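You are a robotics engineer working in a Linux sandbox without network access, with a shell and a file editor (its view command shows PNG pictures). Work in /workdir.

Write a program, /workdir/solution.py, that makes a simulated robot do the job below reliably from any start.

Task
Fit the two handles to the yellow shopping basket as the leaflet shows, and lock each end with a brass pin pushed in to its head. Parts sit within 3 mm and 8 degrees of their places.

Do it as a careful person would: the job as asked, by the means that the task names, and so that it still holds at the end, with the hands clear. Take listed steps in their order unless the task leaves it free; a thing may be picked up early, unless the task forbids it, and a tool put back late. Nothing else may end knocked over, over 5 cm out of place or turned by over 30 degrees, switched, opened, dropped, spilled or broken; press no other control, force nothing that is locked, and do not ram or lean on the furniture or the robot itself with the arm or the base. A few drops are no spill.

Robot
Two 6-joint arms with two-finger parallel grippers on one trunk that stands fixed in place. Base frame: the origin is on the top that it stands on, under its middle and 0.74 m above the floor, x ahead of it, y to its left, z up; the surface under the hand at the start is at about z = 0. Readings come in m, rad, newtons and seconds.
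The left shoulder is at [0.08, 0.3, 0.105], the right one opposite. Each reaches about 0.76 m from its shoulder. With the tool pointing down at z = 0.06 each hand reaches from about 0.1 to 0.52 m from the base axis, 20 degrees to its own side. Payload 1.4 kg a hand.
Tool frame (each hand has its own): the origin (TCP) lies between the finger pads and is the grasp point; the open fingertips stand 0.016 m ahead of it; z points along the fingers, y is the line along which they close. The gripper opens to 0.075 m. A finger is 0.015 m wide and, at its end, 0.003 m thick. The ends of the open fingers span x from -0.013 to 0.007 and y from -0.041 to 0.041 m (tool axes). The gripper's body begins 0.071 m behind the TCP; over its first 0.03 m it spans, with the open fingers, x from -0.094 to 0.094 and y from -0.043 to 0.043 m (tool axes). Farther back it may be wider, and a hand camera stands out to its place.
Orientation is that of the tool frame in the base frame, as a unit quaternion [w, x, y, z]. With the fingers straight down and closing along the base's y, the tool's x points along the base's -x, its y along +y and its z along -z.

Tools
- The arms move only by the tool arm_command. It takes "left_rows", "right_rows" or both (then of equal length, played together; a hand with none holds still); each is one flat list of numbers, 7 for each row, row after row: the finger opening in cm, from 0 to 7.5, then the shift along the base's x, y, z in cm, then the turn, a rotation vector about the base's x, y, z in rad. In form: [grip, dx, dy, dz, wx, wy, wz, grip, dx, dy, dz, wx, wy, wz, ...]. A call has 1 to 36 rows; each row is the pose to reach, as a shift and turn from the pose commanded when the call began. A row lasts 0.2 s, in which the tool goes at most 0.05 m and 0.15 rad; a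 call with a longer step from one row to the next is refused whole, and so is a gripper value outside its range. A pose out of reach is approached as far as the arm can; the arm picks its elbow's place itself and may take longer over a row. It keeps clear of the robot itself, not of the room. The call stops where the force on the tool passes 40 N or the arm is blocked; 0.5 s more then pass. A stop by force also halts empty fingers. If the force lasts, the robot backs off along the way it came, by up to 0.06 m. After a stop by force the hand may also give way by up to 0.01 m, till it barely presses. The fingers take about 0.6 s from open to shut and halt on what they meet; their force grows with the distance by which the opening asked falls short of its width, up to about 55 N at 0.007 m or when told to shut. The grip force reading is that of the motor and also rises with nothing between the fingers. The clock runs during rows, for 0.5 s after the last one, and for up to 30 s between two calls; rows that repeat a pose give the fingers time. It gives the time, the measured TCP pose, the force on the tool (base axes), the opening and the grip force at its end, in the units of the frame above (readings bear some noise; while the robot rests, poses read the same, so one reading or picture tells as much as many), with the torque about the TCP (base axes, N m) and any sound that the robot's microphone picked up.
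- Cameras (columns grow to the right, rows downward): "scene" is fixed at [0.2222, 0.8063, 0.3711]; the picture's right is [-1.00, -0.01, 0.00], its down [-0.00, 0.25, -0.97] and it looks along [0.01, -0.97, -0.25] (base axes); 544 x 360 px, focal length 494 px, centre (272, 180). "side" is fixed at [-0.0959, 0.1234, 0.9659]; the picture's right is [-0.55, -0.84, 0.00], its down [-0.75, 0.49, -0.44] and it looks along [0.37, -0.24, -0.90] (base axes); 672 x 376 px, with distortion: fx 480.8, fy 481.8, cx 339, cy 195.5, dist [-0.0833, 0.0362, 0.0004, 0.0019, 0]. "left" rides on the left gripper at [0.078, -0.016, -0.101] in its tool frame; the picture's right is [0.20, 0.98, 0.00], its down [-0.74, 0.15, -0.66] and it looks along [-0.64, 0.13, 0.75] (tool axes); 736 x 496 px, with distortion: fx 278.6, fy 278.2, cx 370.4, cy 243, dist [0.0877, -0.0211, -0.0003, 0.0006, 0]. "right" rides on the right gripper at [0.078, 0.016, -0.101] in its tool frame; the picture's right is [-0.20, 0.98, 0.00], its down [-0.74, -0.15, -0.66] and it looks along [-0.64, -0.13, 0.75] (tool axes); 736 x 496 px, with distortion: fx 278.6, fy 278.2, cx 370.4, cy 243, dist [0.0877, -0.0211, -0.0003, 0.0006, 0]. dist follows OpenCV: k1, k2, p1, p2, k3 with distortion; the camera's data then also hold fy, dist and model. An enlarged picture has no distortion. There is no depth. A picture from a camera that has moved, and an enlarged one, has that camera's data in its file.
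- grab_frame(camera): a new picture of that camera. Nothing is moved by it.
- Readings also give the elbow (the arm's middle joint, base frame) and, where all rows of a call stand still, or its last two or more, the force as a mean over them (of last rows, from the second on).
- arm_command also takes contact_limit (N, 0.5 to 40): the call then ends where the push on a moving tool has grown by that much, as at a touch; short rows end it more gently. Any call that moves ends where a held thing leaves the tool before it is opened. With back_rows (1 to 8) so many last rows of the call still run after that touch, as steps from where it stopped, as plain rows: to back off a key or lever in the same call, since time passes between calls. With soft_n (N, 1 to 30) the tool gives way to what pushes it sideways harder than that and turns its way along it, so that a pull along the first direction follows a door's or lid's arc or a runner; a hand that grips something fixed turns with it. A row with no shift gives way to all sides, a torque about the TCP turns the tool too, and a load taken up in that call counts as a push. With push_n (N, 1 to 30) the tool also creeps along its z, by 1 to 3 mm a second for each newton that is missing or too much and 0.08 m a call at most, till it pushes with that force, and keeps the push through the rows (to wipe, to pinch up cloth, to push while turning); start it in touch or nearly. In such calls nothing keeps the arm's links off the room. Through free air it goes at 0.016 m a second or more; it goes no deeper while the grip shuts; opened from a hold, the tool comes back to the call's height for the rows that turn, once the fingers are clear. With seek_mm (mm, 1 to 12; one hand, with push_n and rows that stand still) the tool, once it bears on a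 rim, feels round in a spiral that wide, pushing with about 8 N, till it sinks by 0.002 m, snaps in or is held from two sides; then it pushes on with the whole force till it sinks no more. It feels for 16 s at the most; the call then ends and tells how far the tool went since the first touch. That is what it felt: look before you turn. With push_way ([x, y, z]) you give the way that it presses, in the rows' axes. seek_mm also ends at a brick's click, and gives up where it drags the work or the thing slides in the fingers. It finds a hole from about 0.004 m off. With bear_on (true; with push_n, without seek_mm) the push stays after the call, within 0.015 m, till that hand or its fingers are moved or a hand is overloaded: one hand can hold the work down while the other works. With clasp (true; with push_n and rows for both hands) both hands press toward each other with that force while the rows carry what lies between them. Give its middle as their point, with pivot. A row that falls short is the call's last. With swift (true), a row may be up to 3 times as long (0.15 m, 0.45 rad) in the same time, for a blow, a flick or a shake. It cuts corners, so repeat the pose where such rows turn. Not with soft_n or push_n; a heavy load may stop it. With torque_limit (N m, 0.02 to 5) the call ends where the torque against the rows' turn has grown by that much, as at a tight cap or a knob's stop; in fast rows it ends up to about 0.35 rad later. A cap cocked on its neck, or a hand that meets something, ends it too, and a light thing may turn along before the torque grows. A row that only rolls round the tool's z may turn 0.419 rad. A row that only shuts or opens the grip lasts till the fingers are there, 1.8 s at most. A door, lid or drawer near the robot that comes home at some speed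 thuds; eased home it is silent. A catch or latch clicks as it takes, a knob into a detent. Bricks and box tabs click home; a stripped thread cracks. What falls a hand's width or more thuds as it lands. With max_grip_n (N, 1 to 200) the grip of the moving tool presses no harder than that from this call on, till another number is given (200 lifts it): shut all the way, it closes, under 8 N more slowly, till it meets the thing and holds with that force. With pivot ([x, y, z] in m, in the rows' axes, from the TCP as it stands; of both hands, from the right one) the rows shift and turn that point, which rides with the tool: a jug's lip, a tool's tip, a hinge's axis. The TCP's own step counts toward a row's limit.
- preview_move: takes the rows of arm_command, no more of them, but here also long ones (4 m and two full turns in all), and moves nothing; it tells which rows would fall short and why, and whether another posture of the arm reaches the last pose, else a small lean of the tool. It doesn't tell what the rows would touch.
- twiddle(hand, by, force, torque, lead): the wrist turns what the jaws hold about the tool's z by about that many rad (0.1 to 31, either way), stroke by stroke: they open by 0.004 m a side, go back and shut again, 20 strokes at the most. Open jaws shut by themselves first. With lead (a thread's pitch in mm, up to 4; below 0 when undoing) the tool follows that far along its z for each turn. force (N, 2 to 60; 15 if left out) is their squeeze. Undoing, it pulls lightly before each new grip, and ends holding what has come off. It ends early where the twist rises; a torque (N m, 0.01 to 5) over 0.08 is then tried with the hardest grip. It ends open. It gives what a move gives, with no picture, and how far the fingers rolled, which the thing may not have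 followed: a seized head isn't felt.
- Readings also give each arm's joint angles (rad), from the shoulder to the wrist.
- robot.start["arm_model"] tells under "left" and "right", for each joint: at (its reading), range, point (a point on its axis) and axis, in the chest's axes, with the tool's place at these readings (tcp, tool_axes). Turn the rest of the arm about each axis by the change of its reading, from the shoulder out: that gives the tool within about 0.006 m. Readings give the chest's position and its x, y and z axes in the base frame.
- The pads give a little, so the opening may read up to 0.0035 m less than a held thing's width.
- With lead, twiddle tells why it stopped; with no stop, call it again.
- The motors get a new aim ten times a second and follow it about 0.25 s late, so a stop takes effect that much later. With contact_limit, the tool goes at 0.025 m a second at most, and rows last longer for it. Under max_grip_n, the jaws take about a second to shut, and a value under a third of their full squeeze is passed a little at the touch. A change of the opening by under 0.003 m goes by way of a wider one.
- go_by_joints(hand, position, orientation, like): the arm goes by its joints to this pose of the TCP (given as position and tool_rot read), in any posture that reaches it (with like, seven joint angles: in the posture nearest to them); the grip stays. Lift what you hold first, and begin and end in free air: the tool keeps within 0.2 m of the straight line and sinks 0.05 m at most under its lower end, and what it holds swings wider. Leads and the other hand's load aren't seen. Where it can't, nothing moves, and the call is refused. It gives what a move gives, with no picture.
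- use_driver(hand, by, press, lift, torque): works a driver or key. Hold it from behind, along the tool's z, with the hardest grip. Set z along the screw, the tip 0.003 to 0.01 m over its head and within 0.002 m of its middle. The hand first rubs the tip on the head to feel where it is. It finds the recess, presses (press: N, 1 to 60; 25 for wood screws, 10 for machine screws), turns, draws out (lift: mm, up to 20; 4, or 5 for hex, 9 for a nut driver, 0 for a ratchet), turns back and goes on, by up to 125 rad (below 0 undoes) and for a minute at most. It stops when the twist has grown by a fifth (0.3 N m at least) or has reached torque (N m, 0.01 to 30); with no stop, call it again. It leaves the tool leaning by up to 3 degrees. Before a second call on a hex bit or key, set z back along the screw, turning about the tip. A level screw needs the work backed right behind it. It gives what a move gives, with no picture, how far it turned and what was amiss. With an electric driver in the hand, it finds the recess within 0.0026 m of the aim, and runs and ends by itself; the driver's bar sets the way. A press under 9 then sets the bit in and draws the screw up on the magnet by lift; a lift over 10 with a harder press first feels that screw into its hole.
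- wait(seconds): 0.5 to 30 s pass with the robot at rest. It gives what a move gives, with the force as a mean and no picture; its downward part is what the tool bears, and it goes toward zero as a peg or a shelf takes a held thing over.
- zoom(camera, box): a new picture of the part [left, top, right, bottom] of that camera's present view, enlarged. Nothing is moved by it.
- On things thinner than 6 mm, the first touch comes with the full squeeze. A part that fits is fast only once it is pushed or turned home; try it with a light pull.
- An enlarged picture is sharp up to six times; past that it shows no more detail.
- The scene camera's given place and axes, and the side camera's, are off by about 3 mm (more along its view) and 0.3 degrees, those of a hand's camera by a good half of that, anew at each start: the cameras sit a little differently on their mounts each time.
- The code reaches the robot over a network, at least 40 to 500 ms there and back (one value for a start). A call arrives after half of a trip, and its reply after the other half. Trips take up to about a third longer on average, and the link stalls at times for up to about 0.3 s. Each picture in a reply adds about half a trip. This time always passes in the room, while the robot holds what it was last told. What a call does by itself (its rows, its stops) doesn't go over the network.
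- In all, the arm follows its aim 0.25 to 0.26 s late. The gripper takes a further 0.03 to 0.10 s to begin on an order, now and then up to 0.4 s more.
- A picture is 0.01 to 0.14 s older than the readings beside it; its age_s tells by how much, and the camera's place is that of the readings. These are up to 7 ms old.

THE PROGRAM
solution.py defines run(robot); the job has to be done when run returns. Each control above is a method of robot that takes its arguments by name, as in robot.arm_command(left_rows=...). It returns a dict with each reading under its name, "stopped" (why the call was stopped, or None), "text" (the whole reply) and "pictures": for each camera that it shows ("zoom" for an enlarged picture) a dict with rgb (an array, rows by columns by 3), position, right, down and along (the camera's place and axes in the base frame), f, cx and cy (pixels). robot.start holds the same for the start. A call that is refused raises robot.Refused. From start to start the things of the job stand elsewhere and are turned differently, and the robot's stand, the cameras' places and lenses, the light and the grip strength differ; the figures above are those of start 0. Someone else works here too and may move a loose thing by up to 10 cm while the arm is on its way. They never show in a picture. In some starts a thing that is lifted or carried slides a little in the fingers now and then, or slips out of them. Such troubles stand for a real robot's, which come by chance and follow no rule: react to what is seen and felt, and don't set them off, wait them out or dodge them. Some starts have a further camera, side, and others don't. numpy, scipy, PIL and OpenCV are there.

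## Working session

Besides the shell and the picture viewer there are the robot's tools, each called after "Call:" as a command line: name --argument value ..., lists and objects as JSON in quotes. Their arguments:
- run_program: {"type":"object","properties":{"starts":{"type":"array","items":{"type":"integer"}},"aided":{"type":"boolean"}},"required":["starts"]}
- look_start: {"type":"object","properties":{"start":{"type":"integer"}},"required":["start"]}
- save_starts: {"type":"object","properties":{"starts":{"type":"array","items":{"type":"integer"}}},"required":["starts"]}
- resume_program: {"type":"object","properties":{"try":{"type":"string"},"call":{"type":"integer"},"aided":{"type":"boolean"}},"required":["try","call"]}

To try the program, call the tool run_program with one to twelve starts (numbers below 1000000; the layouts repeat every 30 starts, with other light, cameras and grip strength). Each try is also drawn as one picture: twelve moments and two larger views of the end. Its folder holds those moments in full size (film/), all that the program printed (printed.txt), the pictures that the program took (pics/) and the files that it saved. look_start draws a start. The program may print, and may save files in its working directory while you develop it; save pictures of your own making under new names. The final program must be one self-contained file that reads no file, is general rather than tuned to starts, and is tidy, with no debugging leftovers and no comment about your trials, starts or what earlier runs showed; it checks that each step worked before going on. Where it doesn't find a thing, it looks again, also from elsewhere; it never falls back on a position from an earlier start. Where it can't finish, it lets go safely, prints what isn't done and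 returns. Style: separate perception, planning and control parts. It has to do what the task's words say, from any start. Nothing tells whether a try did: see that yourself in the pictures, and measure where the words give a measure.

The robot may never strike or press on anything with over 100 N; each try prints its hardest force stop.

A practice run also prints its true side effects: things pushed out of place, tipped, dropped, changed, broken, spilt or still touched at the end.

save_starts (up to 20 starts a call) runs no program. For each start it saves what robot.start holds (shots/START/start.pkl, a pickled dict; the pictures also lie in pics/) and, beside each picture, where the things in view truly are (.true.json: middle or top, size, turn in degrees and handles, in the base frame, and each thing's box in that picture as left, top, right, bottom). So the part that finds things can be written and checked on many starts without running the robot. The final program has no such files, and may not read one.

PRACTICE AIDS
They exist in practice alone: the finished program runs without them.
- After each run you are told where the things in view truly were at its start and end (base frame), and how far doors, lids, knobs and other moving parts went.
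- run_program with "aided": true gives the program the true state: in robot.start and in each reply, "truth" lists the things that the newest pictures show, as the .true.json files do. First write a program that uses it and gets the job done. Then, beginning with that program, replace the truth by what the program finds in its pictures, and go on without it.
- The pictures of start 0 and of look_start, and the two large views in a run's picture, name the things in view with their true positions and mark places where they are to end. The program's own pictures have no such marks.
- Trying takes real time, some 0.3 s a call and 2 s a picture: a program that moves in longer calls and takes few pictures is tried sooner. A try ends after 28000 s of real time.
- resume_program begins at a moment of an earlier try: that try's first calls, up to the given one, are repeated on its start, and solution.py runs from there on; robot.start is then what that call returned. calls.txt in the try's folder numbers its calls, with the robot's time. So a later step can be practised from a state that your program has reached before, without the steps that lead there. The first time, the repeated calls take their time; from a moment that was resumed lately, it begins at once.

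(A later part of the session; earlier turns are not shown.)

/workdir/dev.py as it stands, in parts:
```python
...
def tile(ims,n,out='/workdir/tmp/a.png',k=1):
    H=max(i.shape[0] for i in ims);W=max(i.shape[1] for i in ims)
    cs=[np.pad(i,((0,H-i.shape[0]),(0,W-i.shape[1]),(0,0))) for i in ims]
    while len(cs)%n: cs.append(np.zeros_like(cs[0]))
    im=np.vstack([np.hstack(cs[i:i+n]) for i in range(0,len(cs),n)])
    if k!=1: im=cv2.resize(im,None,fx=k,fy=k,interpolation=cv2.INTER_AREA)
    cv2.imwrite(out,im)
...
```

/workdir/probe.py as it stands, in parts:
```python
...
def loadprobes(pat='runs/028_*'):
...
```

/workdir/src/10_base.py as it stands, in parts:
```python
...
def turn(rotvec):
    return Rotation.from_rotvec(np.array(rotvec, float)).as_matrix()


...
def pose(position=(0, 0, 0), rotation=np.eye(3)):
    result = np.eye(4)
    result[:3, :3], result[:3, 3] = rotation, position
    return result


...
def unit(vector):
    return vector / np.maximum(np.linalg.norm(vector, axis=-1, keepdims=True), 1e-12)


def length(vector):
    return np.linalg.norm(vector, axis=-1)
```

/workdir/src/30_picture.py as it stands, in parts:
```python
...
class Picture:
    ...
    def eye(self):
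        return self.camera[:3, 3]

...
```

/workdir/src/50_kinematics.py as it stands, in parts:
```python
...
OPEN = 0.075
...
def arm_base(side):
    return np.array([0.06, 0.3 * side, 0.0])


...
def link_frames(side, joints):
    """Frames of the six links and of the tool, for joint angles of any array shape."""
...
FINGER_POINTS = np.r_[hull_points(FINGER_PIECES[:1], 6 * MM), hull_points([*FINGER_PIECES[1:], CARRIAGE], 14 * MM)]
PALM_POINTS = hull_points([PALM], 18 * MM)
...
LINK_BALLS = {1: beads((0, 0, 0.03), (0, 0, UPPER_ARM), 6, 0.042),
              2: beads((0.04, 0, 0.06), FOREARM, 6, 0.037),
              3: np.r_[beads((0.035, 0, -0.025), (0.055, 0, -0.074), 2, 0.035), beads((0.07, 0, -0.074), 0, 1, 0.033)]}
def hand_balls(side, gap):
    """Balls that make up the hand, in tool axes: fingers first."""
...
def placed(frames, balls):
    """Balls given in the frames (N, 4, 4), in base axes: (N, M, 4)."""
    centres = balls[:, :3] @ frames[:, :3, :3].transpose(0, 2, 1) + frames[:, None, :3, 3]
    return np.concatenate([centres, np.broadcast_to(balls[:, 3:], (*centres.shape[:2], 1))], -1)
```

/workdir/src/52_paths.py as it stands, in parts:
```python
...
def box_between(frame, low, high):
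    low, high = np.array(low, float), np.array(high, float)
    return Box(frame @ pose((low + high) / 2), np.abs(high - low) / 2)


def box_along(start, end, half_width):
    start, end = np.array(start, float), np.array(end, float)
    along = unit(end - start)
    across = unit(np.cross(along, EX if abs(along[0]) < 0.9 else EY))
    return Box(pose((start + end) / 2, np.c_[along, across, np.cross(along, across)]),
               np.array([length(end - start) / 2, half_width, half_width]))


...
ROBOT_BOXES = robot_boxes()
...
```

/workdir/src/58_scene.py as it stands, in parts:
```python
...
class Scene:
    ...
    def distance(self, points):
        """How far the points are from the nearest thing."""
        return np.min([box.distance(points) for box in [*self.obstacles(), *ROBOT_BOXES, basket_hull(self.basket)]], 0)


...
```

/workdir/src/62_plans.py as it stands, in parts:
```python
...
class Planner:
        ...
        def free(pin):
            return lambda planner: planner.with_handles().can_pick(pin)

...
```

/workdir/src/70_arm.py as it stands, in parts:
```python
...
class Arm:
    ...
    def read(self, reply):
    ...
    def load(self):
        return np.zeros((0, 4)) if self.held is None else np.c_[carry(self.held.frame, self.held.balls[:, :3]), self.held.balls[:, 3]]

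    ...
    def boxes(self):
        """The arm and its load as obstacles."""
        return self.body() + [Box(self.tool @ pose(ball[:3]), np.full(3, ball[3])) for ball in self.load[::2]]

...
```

```bash
cd /workdir && cat > tmp/p1.py <<'EOF'
from probe import *
D,_=loadprobes(); H=[d for d in D if d['hit'] is not None]
J=np.array([d['hit'] for d in H]); G=np.array([d['gap'] for d in H])
F=link_frames(1,J)
def parts(gap):
    hb=hand_balls(1,gap); nf=2*len(FINGER_POINTS); n2=nf+len(PALM_POINTS)
    f=hb[:nf]
    return {'tip':f[f[:,2]>-.01],'fing':f[f[:,2]<=-.01],'palm':hb[nf:n2],'motor':hb[n2:n2+5],'brack':hb[n2+5:-1],'cam':hb[-1:]}
names=['foot','foot2','skirt','skirt2','plate','plate2','post','post','post','mast']; names=['foot2','foot','skirt2','skirt','plate2','plate','post','post','post','mast']
R={}
for gap in set(G):
    m=G==gap
    P={k:placed(F[-1][m],v) for k,v in parts(gap).items()}; P['wrist']=placed(F[3][m],LINK_BALLS[3])
    for k,b in P.items():
        for n,box in zip(names,ROBOT_BOXES):
            r=R.setdefault((k,n),np.full(len(J),9.)); r[m]=np.minimum(r[m],(box.distance(b[...,:3])-b[...,3]).min(1))
        for n,l in(('upper',placed(F[1][m],LINK_BALLS[1])),('fore',placed(F[2][m],LINK_BALLS[2][:4]))):
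            if k=='wrist' and n=='fore': continue
            r=R.setdefault((k,n),np.full(len(J),9.)); r[m]=(length(b[:,:,None,:3]-l[:,None,:,:3])-b[:,:,None,3]-l[:,None,:,3]).min((1,2))
K=list(R); M=np.array([R[k] for k in K]); a=M.argmin(0)
for i,k in enumerate(K):
    if (a==i).sum()>8: print(k,(a==i).sum(),np.percentile(M[i,a==i]*1e3,[2,10,25,50,75,90,98]).round(0))
import matplotlib
EOF
python tmp/p1.py 2>&1 | tail -40; python -c "import torch" ; python -c "import jax"; python -c "import numba"; which gcc g++
```

```text
('tip', 'foot') 42 [-9. -2.  1.  9. 16. 20. 25.]
('tip', 'skirt') 462 [-12.  -3.   9.  18.  28.  37.  44.]
('tip', 'post') 82 [-17.  -6.  -0.  10.  18.  24.  32.]
('fing', 'foot') 83 [-3.  1.  5. 11. 16. 21. 26.]
('fing', 'skirt') 127 [-9.  7. 14. 21. 32. 40. 46.]
('fing', 'post') 172 [-17. -11.  -5.   6.  13.  20.  29.]
('fing', 'mast') 12 [-9. -8. -5.  0.  8. 14. 21.]
('palm', 'foot') 515 [-7. -0.  7. 14. 21. 27. 39.]
('palm', 'skirt') 79 [-13.  -1.  16.  27.  35.  42.  49.]
('palm', 'post') 314 [-9. -4.  3.  8. 13. 17. 24.]
('palm', 'mast') 36 [-7.  2.  6. 10. 17. 21. 25.]
('motor', 'foot') 92 [-19. -15. -10.  -2.  15.  29.  36.]
('motor', 'post') 25 [-19. -17. -14. -10.  -2.   0.  10.]
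('motor', 'fore') 16 [39. 40. 41. 41. 44. 46. 47.]
('brack', 'foot') 23 [-10.  -9.  -5.  -0.   6.  15.  23.]
('cam', 'foot') 462 [-18. -13.  -9.  -2.   4.  10.  25.]
('cam', 'skirt') 75 [-16.  -8.  -3.   4.  16.  25.  30.]
('cam', 'post') 106 [-22. -19. -17.  -8.  -1.   4.  18.]
('cam', 'mast') 123 [-16. -13. -10.  -2.   2.   4.  28.]
('cam', 'upper') 208 [-12.  -8.  -4.   2.   5.  10.  21.]
('wrist', 'foot2') 28 [-8. -4.  2.  7. 14. 19. 22.]
('wrist', 'post') 11 [-21. -21. -18.  -4.   8.  12.  19.]
('wrist', 'mast') 21 [-9. -6. -0.  3.  5.  7. 12.]
Traceback (most recent call last):
  File "/workdir/tmp/p1.py", line 23, in <module>
    import matplotlib
ModuleNotFoundError: No module named 'matplotlib'Traceback (most recent call last):
  File "<string>", line 1, in <module>
    import torch
ModuleNotFoundError: No module named 'torch'
Traceback (most recent call last):
  File "<string>", line 1, in <module>
    import jax
ModuleNotFoundError: No module named 'jax'
Traceback (most recent call last):
  File "<string>", line 1, in <module>
    import numba
ModuleNotFoundError: No module named 'numba'
which: no gcc in (/usr/local/sbin:/usr/local/bin:/usr/sbin:/usr/bin:/sbin:/bin)
which: no g++ in (/usr/local/sbin:/usr/local/bin:/usr/sbin:/usr/bin:/sbin:/bin)
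```

```bash
cd /workdir && cat > capfit.py <<'EOF'
from probe import *
D,_=loadprobes(); H=[d for d in D if d['hit'] is not None]
JH=np.array([d['hit'] for d in H]); GH=np.array([d['gap'] for d in H])
rng=np.random.default_rng(0)
fr=[(d['free'][i],d['gap']) for d in D if len(d['free']) for i in ({len(d['free'])-1,len(d['free'])*3//4,len(d['free'])//2} if d['hit'] is None else {max(0,len(d['free'])-3)})]
JF=np.array([a for a,_ in fr]); GF=np.array([g for _,g in fr])
J=np.r_[JH,JF]; G=np.r_[GH,GF]; HIT=np.arange(len(J))<len(JH)
def frames(J,G):
    F=link_frames(1,J); I=np.tile(np.eye(4),(len(J),1,1))
    def sh(s):
        T=F[-1].copy(); T[:,:3,3]+=s*G[:,None]/2*T[:,:3,1]; return T
    Tm=sh(-1); Tm=Tm@np.diag([1,-1,1,1])
    return {'W':[I],'F':[I@pose(arm_base(1)),I@pose(arm_base(-1))],'L0':[F[0]],'L1':[F[1]],'L2':[F[2]],'L3':[F[3]],'L4':[F[4]],'T':[F[-1]],'G':[sh(1),Tm]}
FR=frames(J,G)
def segseg(a,b,c,d):
    u,v,w=b-a,d-c,a-c; A=(u*u).sum(-1)+1e-12;B=(u*v).sum(-1);C=(v*v).sum(-1)+1e-12;Dd=(u*w).sum(-1);E=(v*w).sum(-1)
    s=np.clip((B*E-C*Dd)/(A*C-B*B+1e-14),0,1); t=np.clip((B*s+E)/C,0,1); s=np.clip((B*t-Dd)/A,0,1)
    n=w+s[...,None]*u-t[...,None]*v; return length(n),unit(n),s,t
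MOV=('T','G','L3','L4')
def evaluate(caps,X,FR=FR):
    """caps: list of frame names; X (n,7). Gives min distance, jacobian, pair"""
    N=len(FR['W'][0]); best=np.full(N,9.); Jac=np.zeros((N,len(caps),7)); pair=np.zeros((N,2),int)
    E=[[(T,T[:,:3,:3]@x[:3]+T[:,:3,3],T[:,:3,:3]@x[3:6]+T[:,:3,3]) for T in FR[c]] for c,x in zip(caps,X)]
    for i,ci in enumerate(caps):
        if ci not in MOV: continue
        for k,ck in enumerate(caps):
            if ck in MOV or (ck=='L2' and ci in('L3','L4')): continue
            for Ti,a,b in E[i]:
                for Tk,c,d in E[k]:
                    lo=length((a+b-c-d)/2)-length(X[i,:3]-X[i,3:6])/2-length(X[k,:3]-X[k,3:6])/2-X[i,6]-X[k,6]; r=np.flatnonzero(lo<best)
                    dist,n,s,t=segseg(a[r],b[r],c[r],d[r]); dist=dist-X[i,6]-X[k,6]; m=dist<best[r]; r=r[m]
                    if not len(r): continue
                    best[r]=dist[m]; Jac[r]=0; pair[r]=i,k
                    ni=np.einsum('nj,njk->nk',n[m],Ti[r,:3,:3]); nk=-np.einsum('nj,njk->nk',n[m],Tk[r,:3,:3]); s,t=s[m,None],t[m,None]
                    Jac[r,i]=np.c_[ni*(1-s),ni*s,-np.ones(len(r))]; Jac[r,k]=np.c_[nk*(1-t),nk*t,-np.ones(len(r))]
    return best,Jac.reshape(N,-1),pair
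def cost(d,c): return np.log1p((np.where(HIT,d,np.minimum(d,0))/c)**2).mean()
def fit(caps,X,its=30,c=0.004,mask=None):
    lam=1.; d,Jm,pair=evaluate(caps,X)
    for _ in range(its):
        w=(HIT|(d<0))/(1+(d/c)**2); A=Jm.T@(Jm*w[:,None]); g=Jm.T@(w*d)
        for _ in range(6):
            Xn=X-np.linalg.solve(A+lam*np.eye(len(g)),g).reshape(X.shape); dn,Jn,pn=evaluate(caps,Xn)
            if cost(dn,c)<cost(d,c): X,d,Jm,pair=Xn,dn,Jn,pn; lam=max(lam/3,1e-3); break
            lam*=5
        else: break
    return X,d,pair
def show(caps,X,d,pair):
    print('hit resid',np.percentile(d[HIT]*1e3,[1,5,25,50,75,95,99]).round(1),'free<-2mm',(d[~HIT]<-.002).mean().round(3))
    for i,(c,x) in enumerate(zip(caps,X)):
        m=HIT&(pair==i).any(1); print(i,c,(x*1e3).round(0),m.sum(),'mad %.1f'%(np.median(np.abs(d[m]))*1e3 if m.any() else 0))
if __name__=='__main__':
    init=[('G',(0,3,10,-25,10,-45,12)),('T',(-80,0,-70,0,0,-70,35)),('T',(-44,0,-100,-44,0,-180,32)),('T',(86,-18,-105,86,-18,-115,19)),('T',(0,0,-110,80,-17,-110,7)),('L3',(35,0,-25,60,0,-74,35)),
      ('F',(0,-90,0,0,90,0,35)),('F',(0,0,20,0,0,60,45)),('L0',(10,0,80,20,0,110,45)),('L1',(0,0,30,0,0,264,42)),('L2',(40,0,60,245,0,60,37)),('W',(0,0,0,0,0,70,50)),('W',(0,0,50,-170,0,550,27))]
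    caps=[c for c,_ in init]; X=np.array([x for _,x in init])*1e-3
    for c in(.015,.006,.003): X,d,pair=fit(caps,X,25,c)
    show(caps,X,d,pair); pickle.dump((caps,X),open('tmp/caps.pkl','wb'))
EOF
time python capfit.py
```

```text
hit resid [-0. -0.  0.  0.  0.  0.  0.] free<-2mm 0.0
0 G [ -6.   5.  -1. -23.   9. -46.   5.] 0 mad 0.0
1 T [-74.  -3. -79.  -5.   3. -74.  24.] 0 mad 0.0
2 T [ -45.    2. -100.  -44.    0. -166.   29.] 3137 mad 0.0
3 T [  86.  -15. -104.   89.  -16. -110.   11.] 1 mad 0.0
4 T [  -0.   -2. -110.   79.  -20. -110.    1.] 0 mad 0.0
5 L3 [ 35.   0. -25.  66.   3. -73.  32.] 0 mad 0.0
6 F [  4. -87.  17.   7.  93.   4.  19.] 0 mad 0.0
7 F [-6.  3. 21. -0. -0. 60. 39.] 0 mad 0.0
8 L0 [ 11.   1.  80.  19.   5. 105.  47.] 1 mad 0.0
9 L1 [ -3.   6.  30.  -4.   0. 264.  37.] 0 mad 0.0
10 L2 [ 40.   0.  60. 245.   0.  60.  45.] 3136 mad 0.0
11 W [-2. -0.  4. -3.  2. 74. 37.] 1 mad 0.0
12 W [   7.    3.   53. -168.   -3.  551.   18.] 0 mad 0.0
real	0m12.882s
user	0m14.602s
sys	0m0.393s
```

```bash
cd /workdir && sed -i "s/('L2',(40,0,60,245,0,60,37)),//" capfit.py && time python capfit.py
```

```text
hit resid [-11.2  -6.4  -1.9   0.2   2.9  10.1  13.7] free<-2mm 0.015
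0 G [ -5.  25.   2.  -2.  40. -62.  12.] 1192 mad 3.3
1 T [-70.  46. -62. -73. -46. -64.  21.] 692 mad 2.9
2 T [ -39.   -0.  -99.  -45.    0. -199.   28.] 48 mad 0.8
3 T [  88.  -24. -112.   92.  -16. -111.    9.] 898 mad 1.4
4 T [ -7.  50. -62.  -9. -18. -92.  17.] 274 mad 1.9
5 L3 [ -5. -14. -79.  86. -14. -84.  12.] 34 mad 0.8
6 F [  4. -73.  40.   1.  73.  41.  41.] 1096 mad 3.2
7 F [  2. -74.  28.  46.   7.  30.  -5.] 0 mad 0.0
8 L0 [  0. -19.  97.  19.  -1. 103.  50.] 836 mad 1.7
9 L1 [  2.   3.  30. -48.   8. 260.  47.] 320 mad 1.3
10 W [10. -0. 35. -7. -1. 66. 46.] 681 mad 3.5
11 W [  15.   -1.   55. -166.    6.  551.   22.] 205 mad 1.5
real	0m22.358s
user	0m29.159s
sys	0m0.223s
```

```bash
cd /workdir && cat > boxfit.py <<'EOF'
import capfit
from capfit import *
def evaluate(caps,X,FR=FR,its=14):
    """X (n,10): centre, half, radius, rotvec*0.05"""
    N=len(FR['W'][0]); best=np.full(N,9.); Jac=np.zeros((N,len(caps),10)); pair=np.zeros((N,2),int)
    Rs=[turn(x[7:]/.05) for x in X]; Hs=np.abs(X[:,3:6])
    E=[[(T,T[:,:3,:3]@R,T[:,:3,:3]@x[:3]+T[:,:3,3]) for T in FR[c]] for c,x,R in zip(caps,X,Rs)]
    todo=[]
    for i,ci in enumerate(caps):
        if ci not in MOV: continue
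        for k,ck in enumerate(caps):
            if ck in MOV: continue
            for Ti,Ri,a in E[i]:
                for Tk,Rk,b in E[k]:
                    M=Rk.transpose(0,2,1)@Ri; t=np.einsum('nj,njk->nk',a-b,Rk)
                    q=np.clip(t,-Hs[k],Hs[k]); p=np.clip(np.einsum('nj,njk->nk',q-t,M),-Hs[i],Hs[i]); n=unit(np.einsum('njk,nk->nj',M,p)+t-q)
                    lo=(n*t).sum(1)-np.abs(n)@Hs[k]-np.abs(np.einsum('nj,njk->nk',n,M))@Hs[i]-X[i,6]-X[k,6]
                    hi=length(np.einsum('njk,nk->nj',M,p)+t-q)-X[i,6]-X[k,6]; best=np.minimum(best,hi+1e-6); todo.append((i,k,Ti,Tk,M,t,p,lo))
    for i,k,Ti,Tk,M,t,p,lo in todo:
        r=np.flatnonzero(lo<best)
        if not len(r): continue
        M,t,p=M[r],t[r],p[r]; y=p
        for it in range(its):
            q=np.clip(np.einsum('njk,nk->nj',M,y)+t,-Hs[k],Hs[k]); pn=np.clip(np.einsum('nj,njk->nk',q-t,M),-Hs[i],Hs[i]); y=pn+it/(it+3)*(pn-p); p=pn
        w=np.einsum('njk,nk->nj',M,p)+t; q=np.clip(w,-Hs[k],Hs[k]); dist=length(w-q)-X[i,6]-X[k,6]; nk=unit(w-q); m=dist<best[r]; r=r[m]
        if not len(r): continue
        best[r]=dist[m]; Jac[r]=0; pair[r]=i,k; nk,p,q=nk[m],p[m],q[m]; ni=np.einsum('nj,njk->nk',nk,M[m])
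        for idx,n,pt in((i,ni,p),(k,-nk,q)):
            nf=n@Rs[idx].T
            Jac[r,idx]=np.c_[nf,-np.abs(n)*np.where(X[idx,3:6]<0,-1,1),-np.ones(len(r)),np.cross(pt@Rs[idx].T,nf)/.05]
    return best,Jac.reshape(N,-1),pair
def fit(caps,X,its=30,c=0.004,free=None):
    lam=1.; d,Jm,pair=evaluate(caps,X); free=np.ones(X.size) if free is None else free.ravel()
    for _ in range(its):
        Jm=Jm*free; w=(HIT|(d<0))/(1+(d/c)**2); A=Jm.T@(Jm*w[:,None]); g=Jm.T@(w*d)
        for _ in range(5):
            Xn=X-np.linalg.solve(A+lam*np.eye(len(g)),g).reshape(X.shape); Xn[:,3:7]=np.maximum(Xn[:,3:7],[0,0,0,.001]); dn,Jn,pn=evaluate(caps,Xn)
            if cost(dn,c)<cost(d,c): X,d,Jm,pair=Xn,dn,Jn,pn; lam=max(lam/3,1e-3); break
            lam*=6
        else: break
    return X,d,pair
def show(caps,X,d,pair):
    print('hit resid',np.percentile(d[HIT]*1e3,[1,5,25,50,75,95,99]).round(1),'free<-2mm',(d[~HIT]<-.002).mean().round(3))
    for i,(c,x) in enumerate(zip(caps,X)):
        m=HIT&(pair==i).any(1); print(i,c,'c',(x[:3]*1e3).round(0),'h',(x[3:6]*1e3).round(0),'r %.0f'%(x[6]*1e3),'rot',np.degrees(x[7:]/.05).round(0),m.sum(),'mad %.1f'%(np.median(np.abs(d[m]))*1e3 if m.any() else 0))
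if __name__=='__main__':
    init=[('G',(-20,13,-25,25,10,38,5)),('T',(-44,0,-78,45,42,12,5)),('T',(-44,0,-140,10,10,40,20)),('T',(86,-18,-110,8,8,8,5)),('L3',(40,0,-50,30,15,30,10)),
      ('F',(0,0,35,30,95,30,8)),('L0',(10,0,100,20,20,20,25)),('L1',(0,0,150,10,10,130,25)),('W',(0,0,40,30,30,35,10)),('W',(-85,0,300,5,5,265,15))]
    caps=[c for c,_ in init]; X=np.array([(*x,0,0,0) for _,x in init])*1e-3; X[-1,8]=-.33*.05
    for c in(.01,.004,.002): X,d,pair=fit(caps,X,20,c)
    show(caps,X,d,pair); pickle.dump((caps,X),open('tmp/boxes.pkl','wb'))
EOF
time python boxfit.py
```

```text
hit resid [-5.9 -3.  -2.  -2.  -1.2  1.9  4.1] free<-2mm 0.004
0 G c [-20.  24. -28.] h [32. 16. 42.] r 1 rot [ 1. -2.  4.] 1211 mad 2.0
1 T c [-43.   0. -62.] h [51. 66. 12.] r 1 rot [-2. -5.  0.] 1033 mad 2.0
2 T c [ -38.    1. -143.] h [ 0.  4. 39.] r 29 rot [-0.  5.  3.] 43 mad 1.7
3 T c [  82.  -18. -113.] h [18. 14. 10.] r 1 rot [  5. -20. -18.] 829 mad 2.0
4 L3 c [ 53.  -6. -52.] h [42. 20. 33.] r 1 rot [-11.   4.   5.] 22 mad 2.0
5 F c [ 3.  0. 40.] h [ 36. 109.  29.] r 1 rot [ 0. -0.  1.] 1255 mad 2.0
6 L0 c [ 2. -6. 94.] h [ 3.  0. 16.] r 48 rot [-8. 45. 10.] 698 mad 1.6
7 L1 c [-26.   2. 148.] h [  8.   6. 128.] r 33 rot [ -5. -13.  39.] 295 mad 1.3
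8 W c [14. -1. 51.] h [30. 39. 37.] r 1 rot [  5. -23.   0.] 713 mad 2.0
9 W c [-75.   1. 312.] h [ 14.  16. 257.] r 1 rot [ -2. -20.  13.] 177 mad 2.0
real	0m9.290s
user	0m10.391s
sys	0m0.124s
```

```bash
cd /workdir && python - <<'EOF'
s=open('boxfit.py').read()
s=s.replace("dist=length(w-q)-X[i,6]-X[k,6]; nk=unit(w-q); m=dist<best[r]","""dist=length(w-q); nk=unit(w-q)
        z=np.flatnonzero(dist<5e-4)
        if len(z):
            Mt=M[z].transpose(0,2,1); I3=np.broadcast_to(np.eye(3),Mt.shape); ax=np.concatenate([I3,Mt,unit(np.cross(I3[:,:,None],Mt[:,None]).reshape(-1,9,3)+1e-9)],1); ax=ax*np.sign((ax*t[z,None]).sum(-1))[...,None]
            sep=(ax*t[z,None]).sum(-1)-np.abs(ax)@Hs[k]-np.abs(ax@M[z])@Hs[i]; b=sep.argmax(1); dist[z]=sep.max(1); nk[z]=ax[np.arange(len(z)),b]
        dist=dist-X[i,6]-X[k,6]; m=dist<best[r]""")
s=s.replace("np.maximum(Xn[:,3:7],[0,0,0,.001])","np.maximum(Xn[:,3:7],0)")
open('boxfit.py','w').write(s)
EOF
time python boxfit.py
```

```text
hit resid [-9.9 -5.7 -1.6  0.1  1.8  6.5 12.1] free<-2mm 0.015
0 G c [ -9.  31. -27.] h [20.  8. 36.] r 5 rot [ 7. -3.  2.] 679 mad 3.0
1 T c [-42.   0. -61.] h [46. 59.  9.] r 13 rot [-1. -6.  0.] 1480 mad 1.7
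2 T c [ -43.    0. -140.] h [ 6.  7. 40.] r 30 rot [-0. -1.  1.] 46 mad 1.0
3 T c [  82.  -17. -113.] h [10.  4.  2.] r 18 rot [ -1. -20. -20.] 899 mad 1.4
4 L3 c [ 47.   1. -52.] h [39. 14. 32.] r 23 rot [1. 1. 2.] 34 mad 1.2
5 F c [ 1. -1. 43.] h [10. 80.  0.] r 22 rot [0. 0. 1.] 1067 mad 2.4
6 L0 c [ 10.  -2. 105.] h [8. 0. 0.] r 42 rot [-15.  26.   6.] 862 mad 1.2
7 L1 c [-13.   8. 152.] h [  0.   8. 127.] r 24 rot [ -2. -12.  12.] 325 mad 1.1
8 W c [ 8. -0. 52.] h [ 0.  6. 20.] r 29 rot [  1. -29.   3.] 674 mad 2.5
9 W c [-78.   0. 303.] h [  5.   1. 265.] r 10 rot [ -1. -20.   4.] 210 mad 1.3
real	0m35.239s
user	0m40.833s
sys	0m0.148s
```

```bash
cd /workdir && cat > sphfit.py <<'EOF'
from capfit import *
def evaluate(caps,X):
    N=len(J); mov=[];fix=[]
    for i,(c,x) in enumerate(zip(caps,X)):
        for T in FR[c]: (mov if c in MOV else fix).append((i,T,T[:,:3,:3]@x[:3]+T[:,:3,3]))
    A=np.stack([m[2] for m in mov],1).astype(np.float32); B=np.stack([m[2] for m in fix],1).astype(np.float32); ia=np.array([m[0] for m in mov]); ib=np.array([m[0] for m in fix])
    d=np.sqrt(np.maximum((A*A).sum(-1)[:,:,None]+(B*B).sum(-1)[:,None]-2*A@B.transpose(0,2,1),0))-(X[ia,3][:,None]+X[ib,3]).astype(np.float32)
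    k=d.reshape(N,-1).argmin(1); a,b=k//len(fix),k%len(fix); r=np.arange(N); v=A[r,a].astype(float)-B[r,b]; n=unit(v)
    Ra=np.stack([m[1][:,:3,:3] for m in mov],1)[r,a]; Rb=np.stack([m[1][:,:3,:3] for m in fix],1)[r,b]
    Jac=np.zeros((N,len(caps),4)); Jac[r,ia[a]]=np.c_[np.einsum('nj,njk->nk',n,Ra),-np.ones(N)]; Jac[r,ib[b]]=np.c_[-np.einsum('nj,njk->nk',n,Rb),-np.ones(N)]
    return length(v)-X[ia[a],3]-X[ib[b],3],Jac.reshape(N,-1),np.c_[ia[a],ib[b]]
def fit(caps,X,its=30,c=0.004):
    lam=1.; d,Jm,pair=evaluate(caps,X)
    for _ in range(its):
        w=(HIT|(d<0))/(1+(d/c)**2); A=Jm.T@(Jm*w[:,None]); g=Jm.T@(w*d); c0=cost(d,c)
        for _ in range(5):
            Xn=X-np.linalg.solve(A+lam*np.eye(len(g)),g).reshape(X.shape); dn,Jn,pn=evaluate(caps,Xn)
            if cost(dn,c)<c0: X,d,Jm,pair=Xn,dn,Jn,pn; lam=max(lam/3,1e-3); break
            lam*=6
        if cost(d,c)>c0*.9995: break
    return X,d,pair
def show(caps,X,d,pair):
    print('hit resid',np.percentile(d[HIT]*1e3,[1,5,25,50,75,95,99]).round(1),'free<-2mm',(d[~HIT]<-.002).mean().round(3))
    for i in sorted(range(len(caps)),key=lambda i:caps[i]):
        m=HIT&(pair==i).any(1); print(caps[i],(X[i]*1e3).round(0),m.sum(),'mad %.1f'%(np.median(np.abs(d[m]))*1e3 if m.any() else 0))
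if __name__=='__main__':
    c0,X0=pickle.load(open('tmp/caps.pkl','rb')); caps=[];X=[]
    for c,x in zip(c0,X0):
        if x[6]<0: continue
        for s in np.linspace(0,1,int(length(x[:3]-x[3:6])/(.07 if c in('L1','W') else .05))+2): caps.append(c); X.append([*(x[:3]+s*(x[3:6]-x[:3])),x[6]])
    X=np.array(X)
    for c in(.008,.004,.002): X,d,pair=fit(caps,X,25,c)
    t0=time.time() if 0 else 0
    for rnd in range(22):
        badness=np.array([np.log1p((d[HIT&(pair==i).any(1)]/.002)**2).sum() for i in range(len(caps))]); use=np.array([(HIT&(pair==i).any(1)).sum() for i in range(len(caps))])
        keep_=np.flatnonzero(use>1); pick=rng.choice(len(caps),3,p=badness/badness.sum())
        cn=[caps[i] for i in keep_]+[caps[i] for i in pick]; Xn=np.r_[X[keep_],X[pick]+rng.normal(size=(3,4))*(.012,.012,.012,0)-(0,0,0,.008)]
        for c in(.004,.002): Xn,dn,pn=fit(cn,Xn,12,c)
        if cost(dn,.002)<cost(d,.002)*.995: caps,X,d,pair=cn,Xn,dn,pn
        print(rnd,len(caps),'%.3f'%cost(d,.002),end='; ',flush=True)
    print(); show(caps,X,d,pair); pickle.dump((caps,X),open('tmp/sph.pkl','wb'))
EOF
time python sphfit.py
```

```text
0 40 0.428; 1 32 0.420; 2 34 0.407; 3 36 0.386; 4 39 0.383; 5 41 0.375; 6 43 0.370; 7 45 0.358; 8 47 0.355; 9 48 0.353; 10 48 0.353; 11 49 0.344; 12 52 0.341; 13 54 0.335; 14 55 0.330; 15 55 0.330; 16 58 0.325; 17 60 0.318; 18 60 0.318; 19 60 0.318; 20 60 0.318; 21 60 0.318; 
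hit resid [-7.7 -4.3 -1.3  0.1  1.8  7.4 12.6] free<-2mm 0.009
F [ 16. -91.  43.  24.] 168 mad 2.0
F [ 25. -74.  41.  25.] 130 mad 1.6
F [-13.   3.  43.  58.] 33 mad 1.7
F [ 1. 79. 41. 37.] 408 mad 2.3
F [  -7. -104.   47.   21.] 107 mad 2.5
F [ 26. 102.  32.  10.] 37 mad 1.5
F [31. 71. 45. 20.] 131 mad 1.8
F [ 33. -90.  54.   9.] 51 mad 1.8
F [-32.  79.  47.  20.] 19 mad 1.5
G [ 5. 31. 12. -0.] 294 mad 2.7
G [-42.  35. -11.  -3.] 102 mad 2.4
G [ -1.  41. -59.   9.] 278 mad 2.2
G [ 17.  45. -27. -10.] 187 mad 2.1
G [  4.  26. -12.   1.] 96 mad 1.7
G [ 26.  62. -79. -25.] 14 mad 0.6
G [-15.  57. -18. -17.] 72 mad 2.1
G [-12.  88. -25. -29.] 65 mad 1.6
G [-30.  40.  19. -15.] 23 mad 1.1
G [ 13.  83.  -5. -28.] 71 mad 2.5
G [ 11.  52. -12. -17.] 38 mad 3.4
G [ 51.  53. -37. -35.] 9 mad 0.3
L0 [ 13. -29.  95.  36.] 79 mad 1.3
L0 [ 31.   0. 110.  40.] 384 mad 1.1
L0 [31.  3. 93. 37.] 201 mad 1.2
L0 [35. -8. 99. 34.] 167 mad 1.1
L0 [ 12.  22. 106.  38.] 49 mad 0.9
L0 [22.  1. 77. 31.] 1 mad 0.0
L1 [ 4.  4. 37. 46.] 257 mad 1.1
L1 [ 3.  1. 92. 36.] 34 mad 1.2
L3 [ 35. -14. -77.  14.] 8 mad 0.9
L3 [ 77.  -9. -78.  19.] 22 mad 1.2
T [-88.  57. -60.   6.] 102 mad 1.1
T [-84.  -1. -75.  11.] 24 mad 0.7
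T [-75. -46. -63.  19.] 400 mad 2.0
T [ -40.   -0. -132.   27.] 19 mad 0.8
T [ -45.   -0. -166.   27.] 26 mad 0.5
T [ -29.   -4. -199.   21.] 6 mad 2.8
T [  83.  -19. -109.   12.] 312 mad 1.3
T [ 100.  -12. -111.    1.] 270 mad 0.9
T [ -4.  53. -63.  12.] 211 mad 1.2
T [  24.  -11. -104.   12.] 22 mad 1.5
T [ 93.  -9. -99.  -2.] 89 mad 1.4
T [-51.  43. -56.  19.] 99 mad 1.2
T [ 85.  -2. -91.  -8.] 42 mad 1.2
T [-37.  78. -78. -14.] 24 mad 0.8
T [-97.  55. -65.   2.] 27 mad 0.9
T [  94.  -34. -115.   -1.] 186 mad 1.1
T [-17.  50. -63.   4.] 0 mad 0.0
W [ 12. -11.  33.  41.] 157 mad 2.0
W [ 2.  1. 80. 36.] 228 mad 1.7
W [-10.  -1. 126.  23.] 77 mad 1.4
W [-25.  -1. 168.  24.] 43 mad 2.2
W [-46.   1. 221.  27.] 35 mad 1.7
W [-64.   2. 272.  25.] 13 mad 0.7
W [ 23.  10. 166.  -7.] 7 mad 0.6
W [18.  9. 32. 38.] 222 mad 2.3
W [-10.  26.  35.  34.] 17 mad 1.3
W [ 0. -7. 57. 39.] 31 mad 2.1
W [-2.  2. 25. 42.] 8 mad 1.1
W [ 51. -10.  44.   9.] 44 mad 1.7
real	2m13.324s
user	2m30.362s
sys	0m15.554s
```

```bash
cd /workdir && sed -i 's/G=np.r_\[GH,GF\];/G=np.full(len(JH)+len(JF),0.075);/' capfit.py && sed -i "s/('G',(0,3,10,-25,10,-45,12))/('G',(0,3,10,-25,10,-45,8))/" capfit.py && python capfit.py && python boxfit.py; sed -i 's/^J=np.array.*/J=np.array([d["hit"] for d in H]); G=np.full(len(J),.075)/' tmp/p1.py; python tmp/p1.py 2>/dev/null
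```

```text
hit resid [-11.8  -5.5  -1.8   0.1   2.    5.5   9.1] free<-2mm 0.017
0 G [ -5.  -3.   2.  -2.  17. -64.  18.] 1490 mad 1.8
1 T [-75. -47. -64. -71.  48. -62.  25.] 674 mad 2.9
2 T [ -39.    1.  -99.  -45.   -0. -195.   35.] 44 mad 0.9
3 T [  75.  -14. -114.   88.  -19. -111.   18.] 804 mad 1.6
4 T [  -0.   10. -123.   86.  -31. -100.    5.] 95 mad 2.0
5 L3 [ -2. -17. -81.  88. -15. -86.  17.] 31 mad 0.8
6 F [  4. -74.  40.   1.  72.  41.  36.] 1099 mad 2.2
7 F [-48. -38. -19. -13.   6.  34.  45.] 1 mad 0.0
8 L0 [  6.   9. 107.  18.  -2. 103.  46.] 865 mad 1.4
9 L1 [  1.   4.  32. -54.   0. 259.  42.] 289 mad 1.4
10 W [ 6.  0. 35. -7. -1. 60. 43.] 670 mad 2.5
11 W [  16.    1.   56. -166.    2.  551.   15.] 214 mad 1.6
hit resid [-9.7 -4.7 -1.4  0.   1.5  4.7  7.3] free<-2mm 0.012
0 G c [-12.   9. -29.] h [19.  6. 36.] r 8 rot [17. -1.  2.] 1194 mad 1.5
1 T c [-44.   0. -63.] h [46. 61.  5.] r 11 rot [-1.  1.  0.] 963 mad 1.5
2 T c [ -44.    0. -140.] h [ 6.  4. 40.] r 33 rot [-1.  1.  1.] 46 mad 0.9
3 T c [  82.  -17. -112.] h [9. 4. 1.] r 18 rot [ -5.  -9. -20.] 898 mad 1.4
4 L3 c [ 44.   0. -53.] h [41. 14. 36.] r 22 rot [ 2. -2.  2.] 37 mad 1.3
5 F c [ 1. -1. 44.] h [ 9. 79.  0.] r 24 rot [ 0. -0.  1.] 1086 mad 1.7
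6 L0 c [  7.  -2. 102.] h [10.  0.  0.] r 44 rot [-18.  -1.   7.] 856 mad 1.0
7 L1 c [-12.   7. 153.] h [  0.   8. 127.] r 24 rot [ -2. -12.  12.] 311 mad 1.1
8 W c [ 8.  1. 52.] h [ 0.  9. 19.] r 27 rot [  1. -33.   7.] 654 mad 2.0
9 W c [-75.   1. 303.] h [  2.   2. 265.] r 10 rot [ -1. -20.   6.] 231 mad 1.4
('tip', 'foot') 52 [-16. -13. -10.  -5.   0.   2.   6.]
('tip', 'skirt') 535 [-13.  -7.  -2.   5.  14.  22.  31.]
('tip', 'post') 121 [-14. -12.  -6.  -1.   3.   6.   8.]
('tip', 'mast') 11 [-3. -3.  2.  3.  6.  7.  8.]
('fing', 'foot') 553 [-17. -11.  -6.  -2.   3.   8.  15.]
('fing', 'skirt2') 10 [-2. -1.  4.  7. 16. 20. 23.]
('fing', 'skirt') 265 [-11.  -4.   0.   7.  13.  21.  26.]
('fing', 'post') 438 [-16. -12.  -9.  -5.  -1.   2.  12.]
('fing', 'mast') 50 [-9. -8. -5. -1.  2.  4.  6.]
('palm', 'foot') 19 [-7. -4. -2.  2.  4.  9. 18.]
('palm', 'post') 22 [-12.  -9.  -8.  -5.  -2.   0.   2.]
('motor', 'foot') 46 [-21. -18. -14.  -9.  -3.  17.  23.]
('motor', 'post') 25 [-19. -17. -14. -10.  -3.  -1.   1.]
('brack', 'foot') 19 [-10.  -9.  -5.  -0.   6.  14.  22.]
('cam', 'foot') 418 [-18. -14.  -9.  -3.   2.   8.  15.]
('cam', 'skirt') 68 [-17.  -8.  -4.   3.  14.  23.  28.]
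('cam', 'post') 100 [-22. -19. -17.  -9.  -3.   2.   9.]
('cam', 'mast') 115 [-16. -13. -11.  -3.   1.   3.   5.]
('cam', 'upper') 204 [-12.  -8.  -4.   2.   4.   9.  17.]
('wrist', 'foot2') 20 [-8. -4. -2.  3. 11. 13. 17.]
('wrist', 'post') 10 [-21. -21. -19.  -5.   4.  10.  12.]
('wrist', 'mast') 14 [-9. -7. -5.  1.  4.  6.  6.]
```

```bash
cd /workdir && time python sphfit.py
```

```text
0 32 0.289; 1 33 0.267; 2 35 0.247; 3 36 0.235; 4 36 0.235; 5 39 0.229; 6 41 0.222; 7 44 0.213; 8 46 0.207; 9 48 0.204; 10 48 0.204; 11 49 0.198; 12 51 0.192; 13 53 0.191; 14 53 0.191; 15 53 0.191; 16 56 0.189; 17 59 0.186; 18 59 0.186; 19 61 0.181; 20 63 0.180; 21 64 0.179; 
hit resid [-6.  -3.2 -1.   0.   1.1  3.1  5.1] free<-2mm 0.005
F [ 10. -92.  46.  24.] 173 mad 1.2
F [ 20. -78.  45.  27.] 234 mad 1.1
F [-15.  -9.  57.  61.] 23 mad 1.0
F [-8. 90. 46. 24.] 108 mad 1.2
F [ 9. 93. 45. 22.] 192 mad 1.1
F [25. 66. 46. 23.] 83 mad 0.9
F [24. 85. 48. 18.] 187 mad 1.0
F [   3. -107.   34.    9.] 2 mad 0.0
F [-13. -90.  41.  28.] 39 mad 1.3
F [-20.  81.  43.  25.] 32 mad 0.6
F [13. 88. 46. 14.] 0 mad 0.0
G [  2.   4. -14.   6.] 215 mad 1.1
G [-34.   5. -26.   8.] 128 mad 1.1
G [-59.   8. -59.  17.] 175 mad 1.0
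G [-20.   8. -59.  16.] 80 mad 1.0
G [  2.  12. -35.   6.] 277 mad 1.0
G [  5.  22. -52.   1.] 189 mad 0.9
G [ -1.  16.  22. -14.] 49 mad 1.1
G [-25. -38. -86.  34.] 8 mad 0.9
G [ 6.  4. 10. -1.] 190 mad 1.2
G [-14.   3.   4.   1.] 56 mad 1.0
G [  2.  21. -65.   4.] 198 mad 1.1
G [-15.  39. -78. -14.] 42 mad 0.8
G [ -4.  11. -53.  10.] 15 mad 0.6
G [ -3.  16.   3. -10.] 14 mad 1.3
G [-42.  16. -67.  10.] 91 mad 0.8
G [-60.  10.   2. -19.] 13 mad 1.2
L0 [ 16.  26. 107.  34.] 45 mad 1.1
L0 [ 16.  -1. 104.  52.] 87 mad 1.0
L0 [46. -9. 85. 20.] 49 mad 0.7
L0 [57. 41. 65. -4.] 6 mad 0.9
L0 [ 22.  -1. 103.  48.] 644 mad 0.9
L0 [37. 12. 93. 28.] 33 mad 1.0
L0 [ 11.   7. 107.  40.] 0 mad 0.0
L1 [ 1.  5. 39. 48.] 184 mad 1.2
L1 [ 1. -1. 96. 39.] 30 mad 1.4
L1 [23. -6. 23. 28.] 101 mad 0.9
L3 [ 25.  18. -53.  55.] 16 mad 0.3
L3 [ 79. -13. -73.  17.] 19 mad 1.0
T [-87. -55. -64.   8.] 204 mad 1.2
T [-87.   7. -72.   8.] 31 mad 1.7
T [-88.  56. -61.   7.] 107 mad 1.0
T [-15.  36. -65.  23.] 31 mad 0.7
T [ -46.   -0. -135.   29.] 23 mad 0.5
T [ -40.   -1. -179.   27.] 15 mad 0.5
T [  81.  -15. -118.   11.] 48 mad 0.9
T [  88.  -19. -113.   12.] 596 mad 1.2
T [  38.  -13. -121.    2.] 8 mad 0.9
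T [  84.  -29. -100.   -0.] 92 mad 1.3
T [-49. -52. -37.   3.] 31 mad 0.8
T [  79.  -10. -101.    3.] 44 mad 1.5
T [ -45.    6. -165.   23.] 3 mad 0.2
T [ 96.  -8. -97.  -5.] 81 mad 0.9
T [  71.    2. -119.   -2.] 35 mad 1.2
T [-84. -42. -61.   8.] 14 mad 1.5
W [ 3. -0. 33. 54.] 505 mad 1.3
W [ 0.  1. 82. 36.] 196 mad 1.0
W [ -8.   1. 122.  22.] 59 mad 1.0
W [-31.   1. 182.  24.] 25 mad 1.1
W [-49.   2. 220.  28.] 30 mad 0.8
W [-63.   4. 266.  27.] 16 mad 0.5
W [-21.   1. 152.  23.] 43 mad 1.1
W [-10.  19.  96.  16.] 7 mad 1.0
W [ -9.  30. 138.  -3.] 5 mad 0.2
real	2m35.563s
user	2m55.099s
sys	0m18.614s
```

```bash
cd /workdir && cat > tmp/p2.py <<'EOF'
from capfit import *
from scipy.optimize import least_squares
F=link_frames(1,J)
hb=hand_balls(1,OPEN); nf=2*len(FINGER_POINTS); n2=nf+len(PALM_POINTS); print(nf,n2,len(hb))
grp=np.r_[np.zeros(nf),np.ones(n2-nf),np.full(5,2),np.full(9,3),4].astype(int)
sel=np.r_[np.arange(0,n2,1),np.arange(n2,len(hb))]
B=np.concatenate([placed(F[-1],hb[sel]),placed(F[3],LINK_BALLS[3])],1).astype(np.float32); grp=np.r_[grp[sel],5,5,5]
names='fing palm motor brack cam wrist bx by bz br sr ur pr pz mr mx mx2'.split()
x0=np.array([0,0,0,0,0,0,20,90,55,12,48,42,48,60,25,0,-170])*1e-3
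def obst(x):
    p=dict(zip(names,x)); C=B[...,:3]; out=[]
    out.append(box_between(pose(arm_base(1)),(-p['bx'],-p['by'],0),(p['bx'],p['by'],p['bz'])).distance(C)-p['br'])
    out.append(box_between(pose(arm_base(-1)),(-p['bx'],-p['by'],0),(p['bx'],p['by'],p['bz'])).distance(C)-p['br'])
    out.append(length(C-F[1][:,None,:3,3])-p['sr'])
    out.append(segseg(C,C,F[1][:,None,:3,3],F[2][:,None,:3,3])[0]-p['ur'])
    out.append(box_between(np.eye(4),(0,0,0),(0,0,p['pz'])).distance(C)-p['pr'])
    out.append(box_along((p['mx'],0,.05),(p['mx2'],0,.55),0).distance(C)-p['mr'])
    return np.array(out)-B[...,3]-x[grp]
def res(x):
    d=obst(x).min((0,2)); return np.r_[np.where(HIT,d,np.minimum(d,0)),x[0]*10]/.002
import time;t=time.time()
r=least_squares(res,x0,loss='cauchy',x_scale=.003,diff_step=None,max_nfev=9,jac=lambda x:(lambda r0:np.array([(res(x+3e-4*e)-r0)/3e-4 for e in np.eye(len(x))]).T)(res(x)))
print(dict(zip(names,(r.x*1e3).round(1).tolist())),time.time()-t)
O=obst(r.x); d=O.min((0,2)); print(np.percentile(d[HIT]*1e3,[1,5,25,50,75,95,99]).round(1))
o=O.min(2).argmin(0); g=grp[O.min(0).argmin(1)]
for a in range(6):
    for b in range(6):
        m=HIT&(o==a)&(g==b)
        if m.sum()>10: print('base base2 shoulder upper post mast'.split()[a],names[b],m.sum(),np.percentile(d[m]*1e3,[2,10,50,90,98]).round(1))
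EOF
time python tmp/p2.py
```

```text
150 197 212
{'fing': -0.1, 'palm': -7.6, 'motor': -2.1, 'brack': 2.4, 'cam': -3.0, 'wrist': -2.5, 'bx': 21.4, 'by': 91.8, 'bz': 47.6, 'br': 16.6, 'sr': 48.2, 'ur': 43.2, 'pr': 53.9, 'pz': 32.4, 'mr': 19.7, 'mx': 19.7, 'mx2': -172.8} 397.6120066642761
[-11.5  -6.8  -2.1   0.2   2.4   6.1   9. ]
base fing 952 [-8.5 -4.8  0.3  5.1  8. ]
base cam 84 [-6.1 -4.2 -0.1  4.5  7. ]
base2 fing 38 [-6.9 -4.2 -1.   4.   6.4]
shoulder fing 507 [-6.1 -3.6 -0.   3.2  6.2]
shoulder palm 15 [-3.4 -2.1 -0.2  4.2  7.1]
shoulder motor 36 [-2.9 -1.5 -0.   1.1  2.9]
shoulder brack 17 [-2.3  0.1  2.   5.5  9. ]
shoulder cam 364 [-4.  -2.8  0.2  4.   6.8]
upper cam 227 [-11.1  -7.9   0.7   5.5   8.4]
post fing 540 [-12.8  -6.8  -0.    3.3   5.8]
post cam 57 [-10.4  -8.2   0.8   5.4  10.7]
mast fing 112 [-5.7 -3.4  0.7  5.6  8. ]
mast cam 128 [-3.9 -3.1  0.2  6.4 10.2]
mast wrist 22 [-3.5 -2.1  1.5  7.7 10.5]
real	6m41.767s
user	5m33.317s
sys	0m58.370s
```

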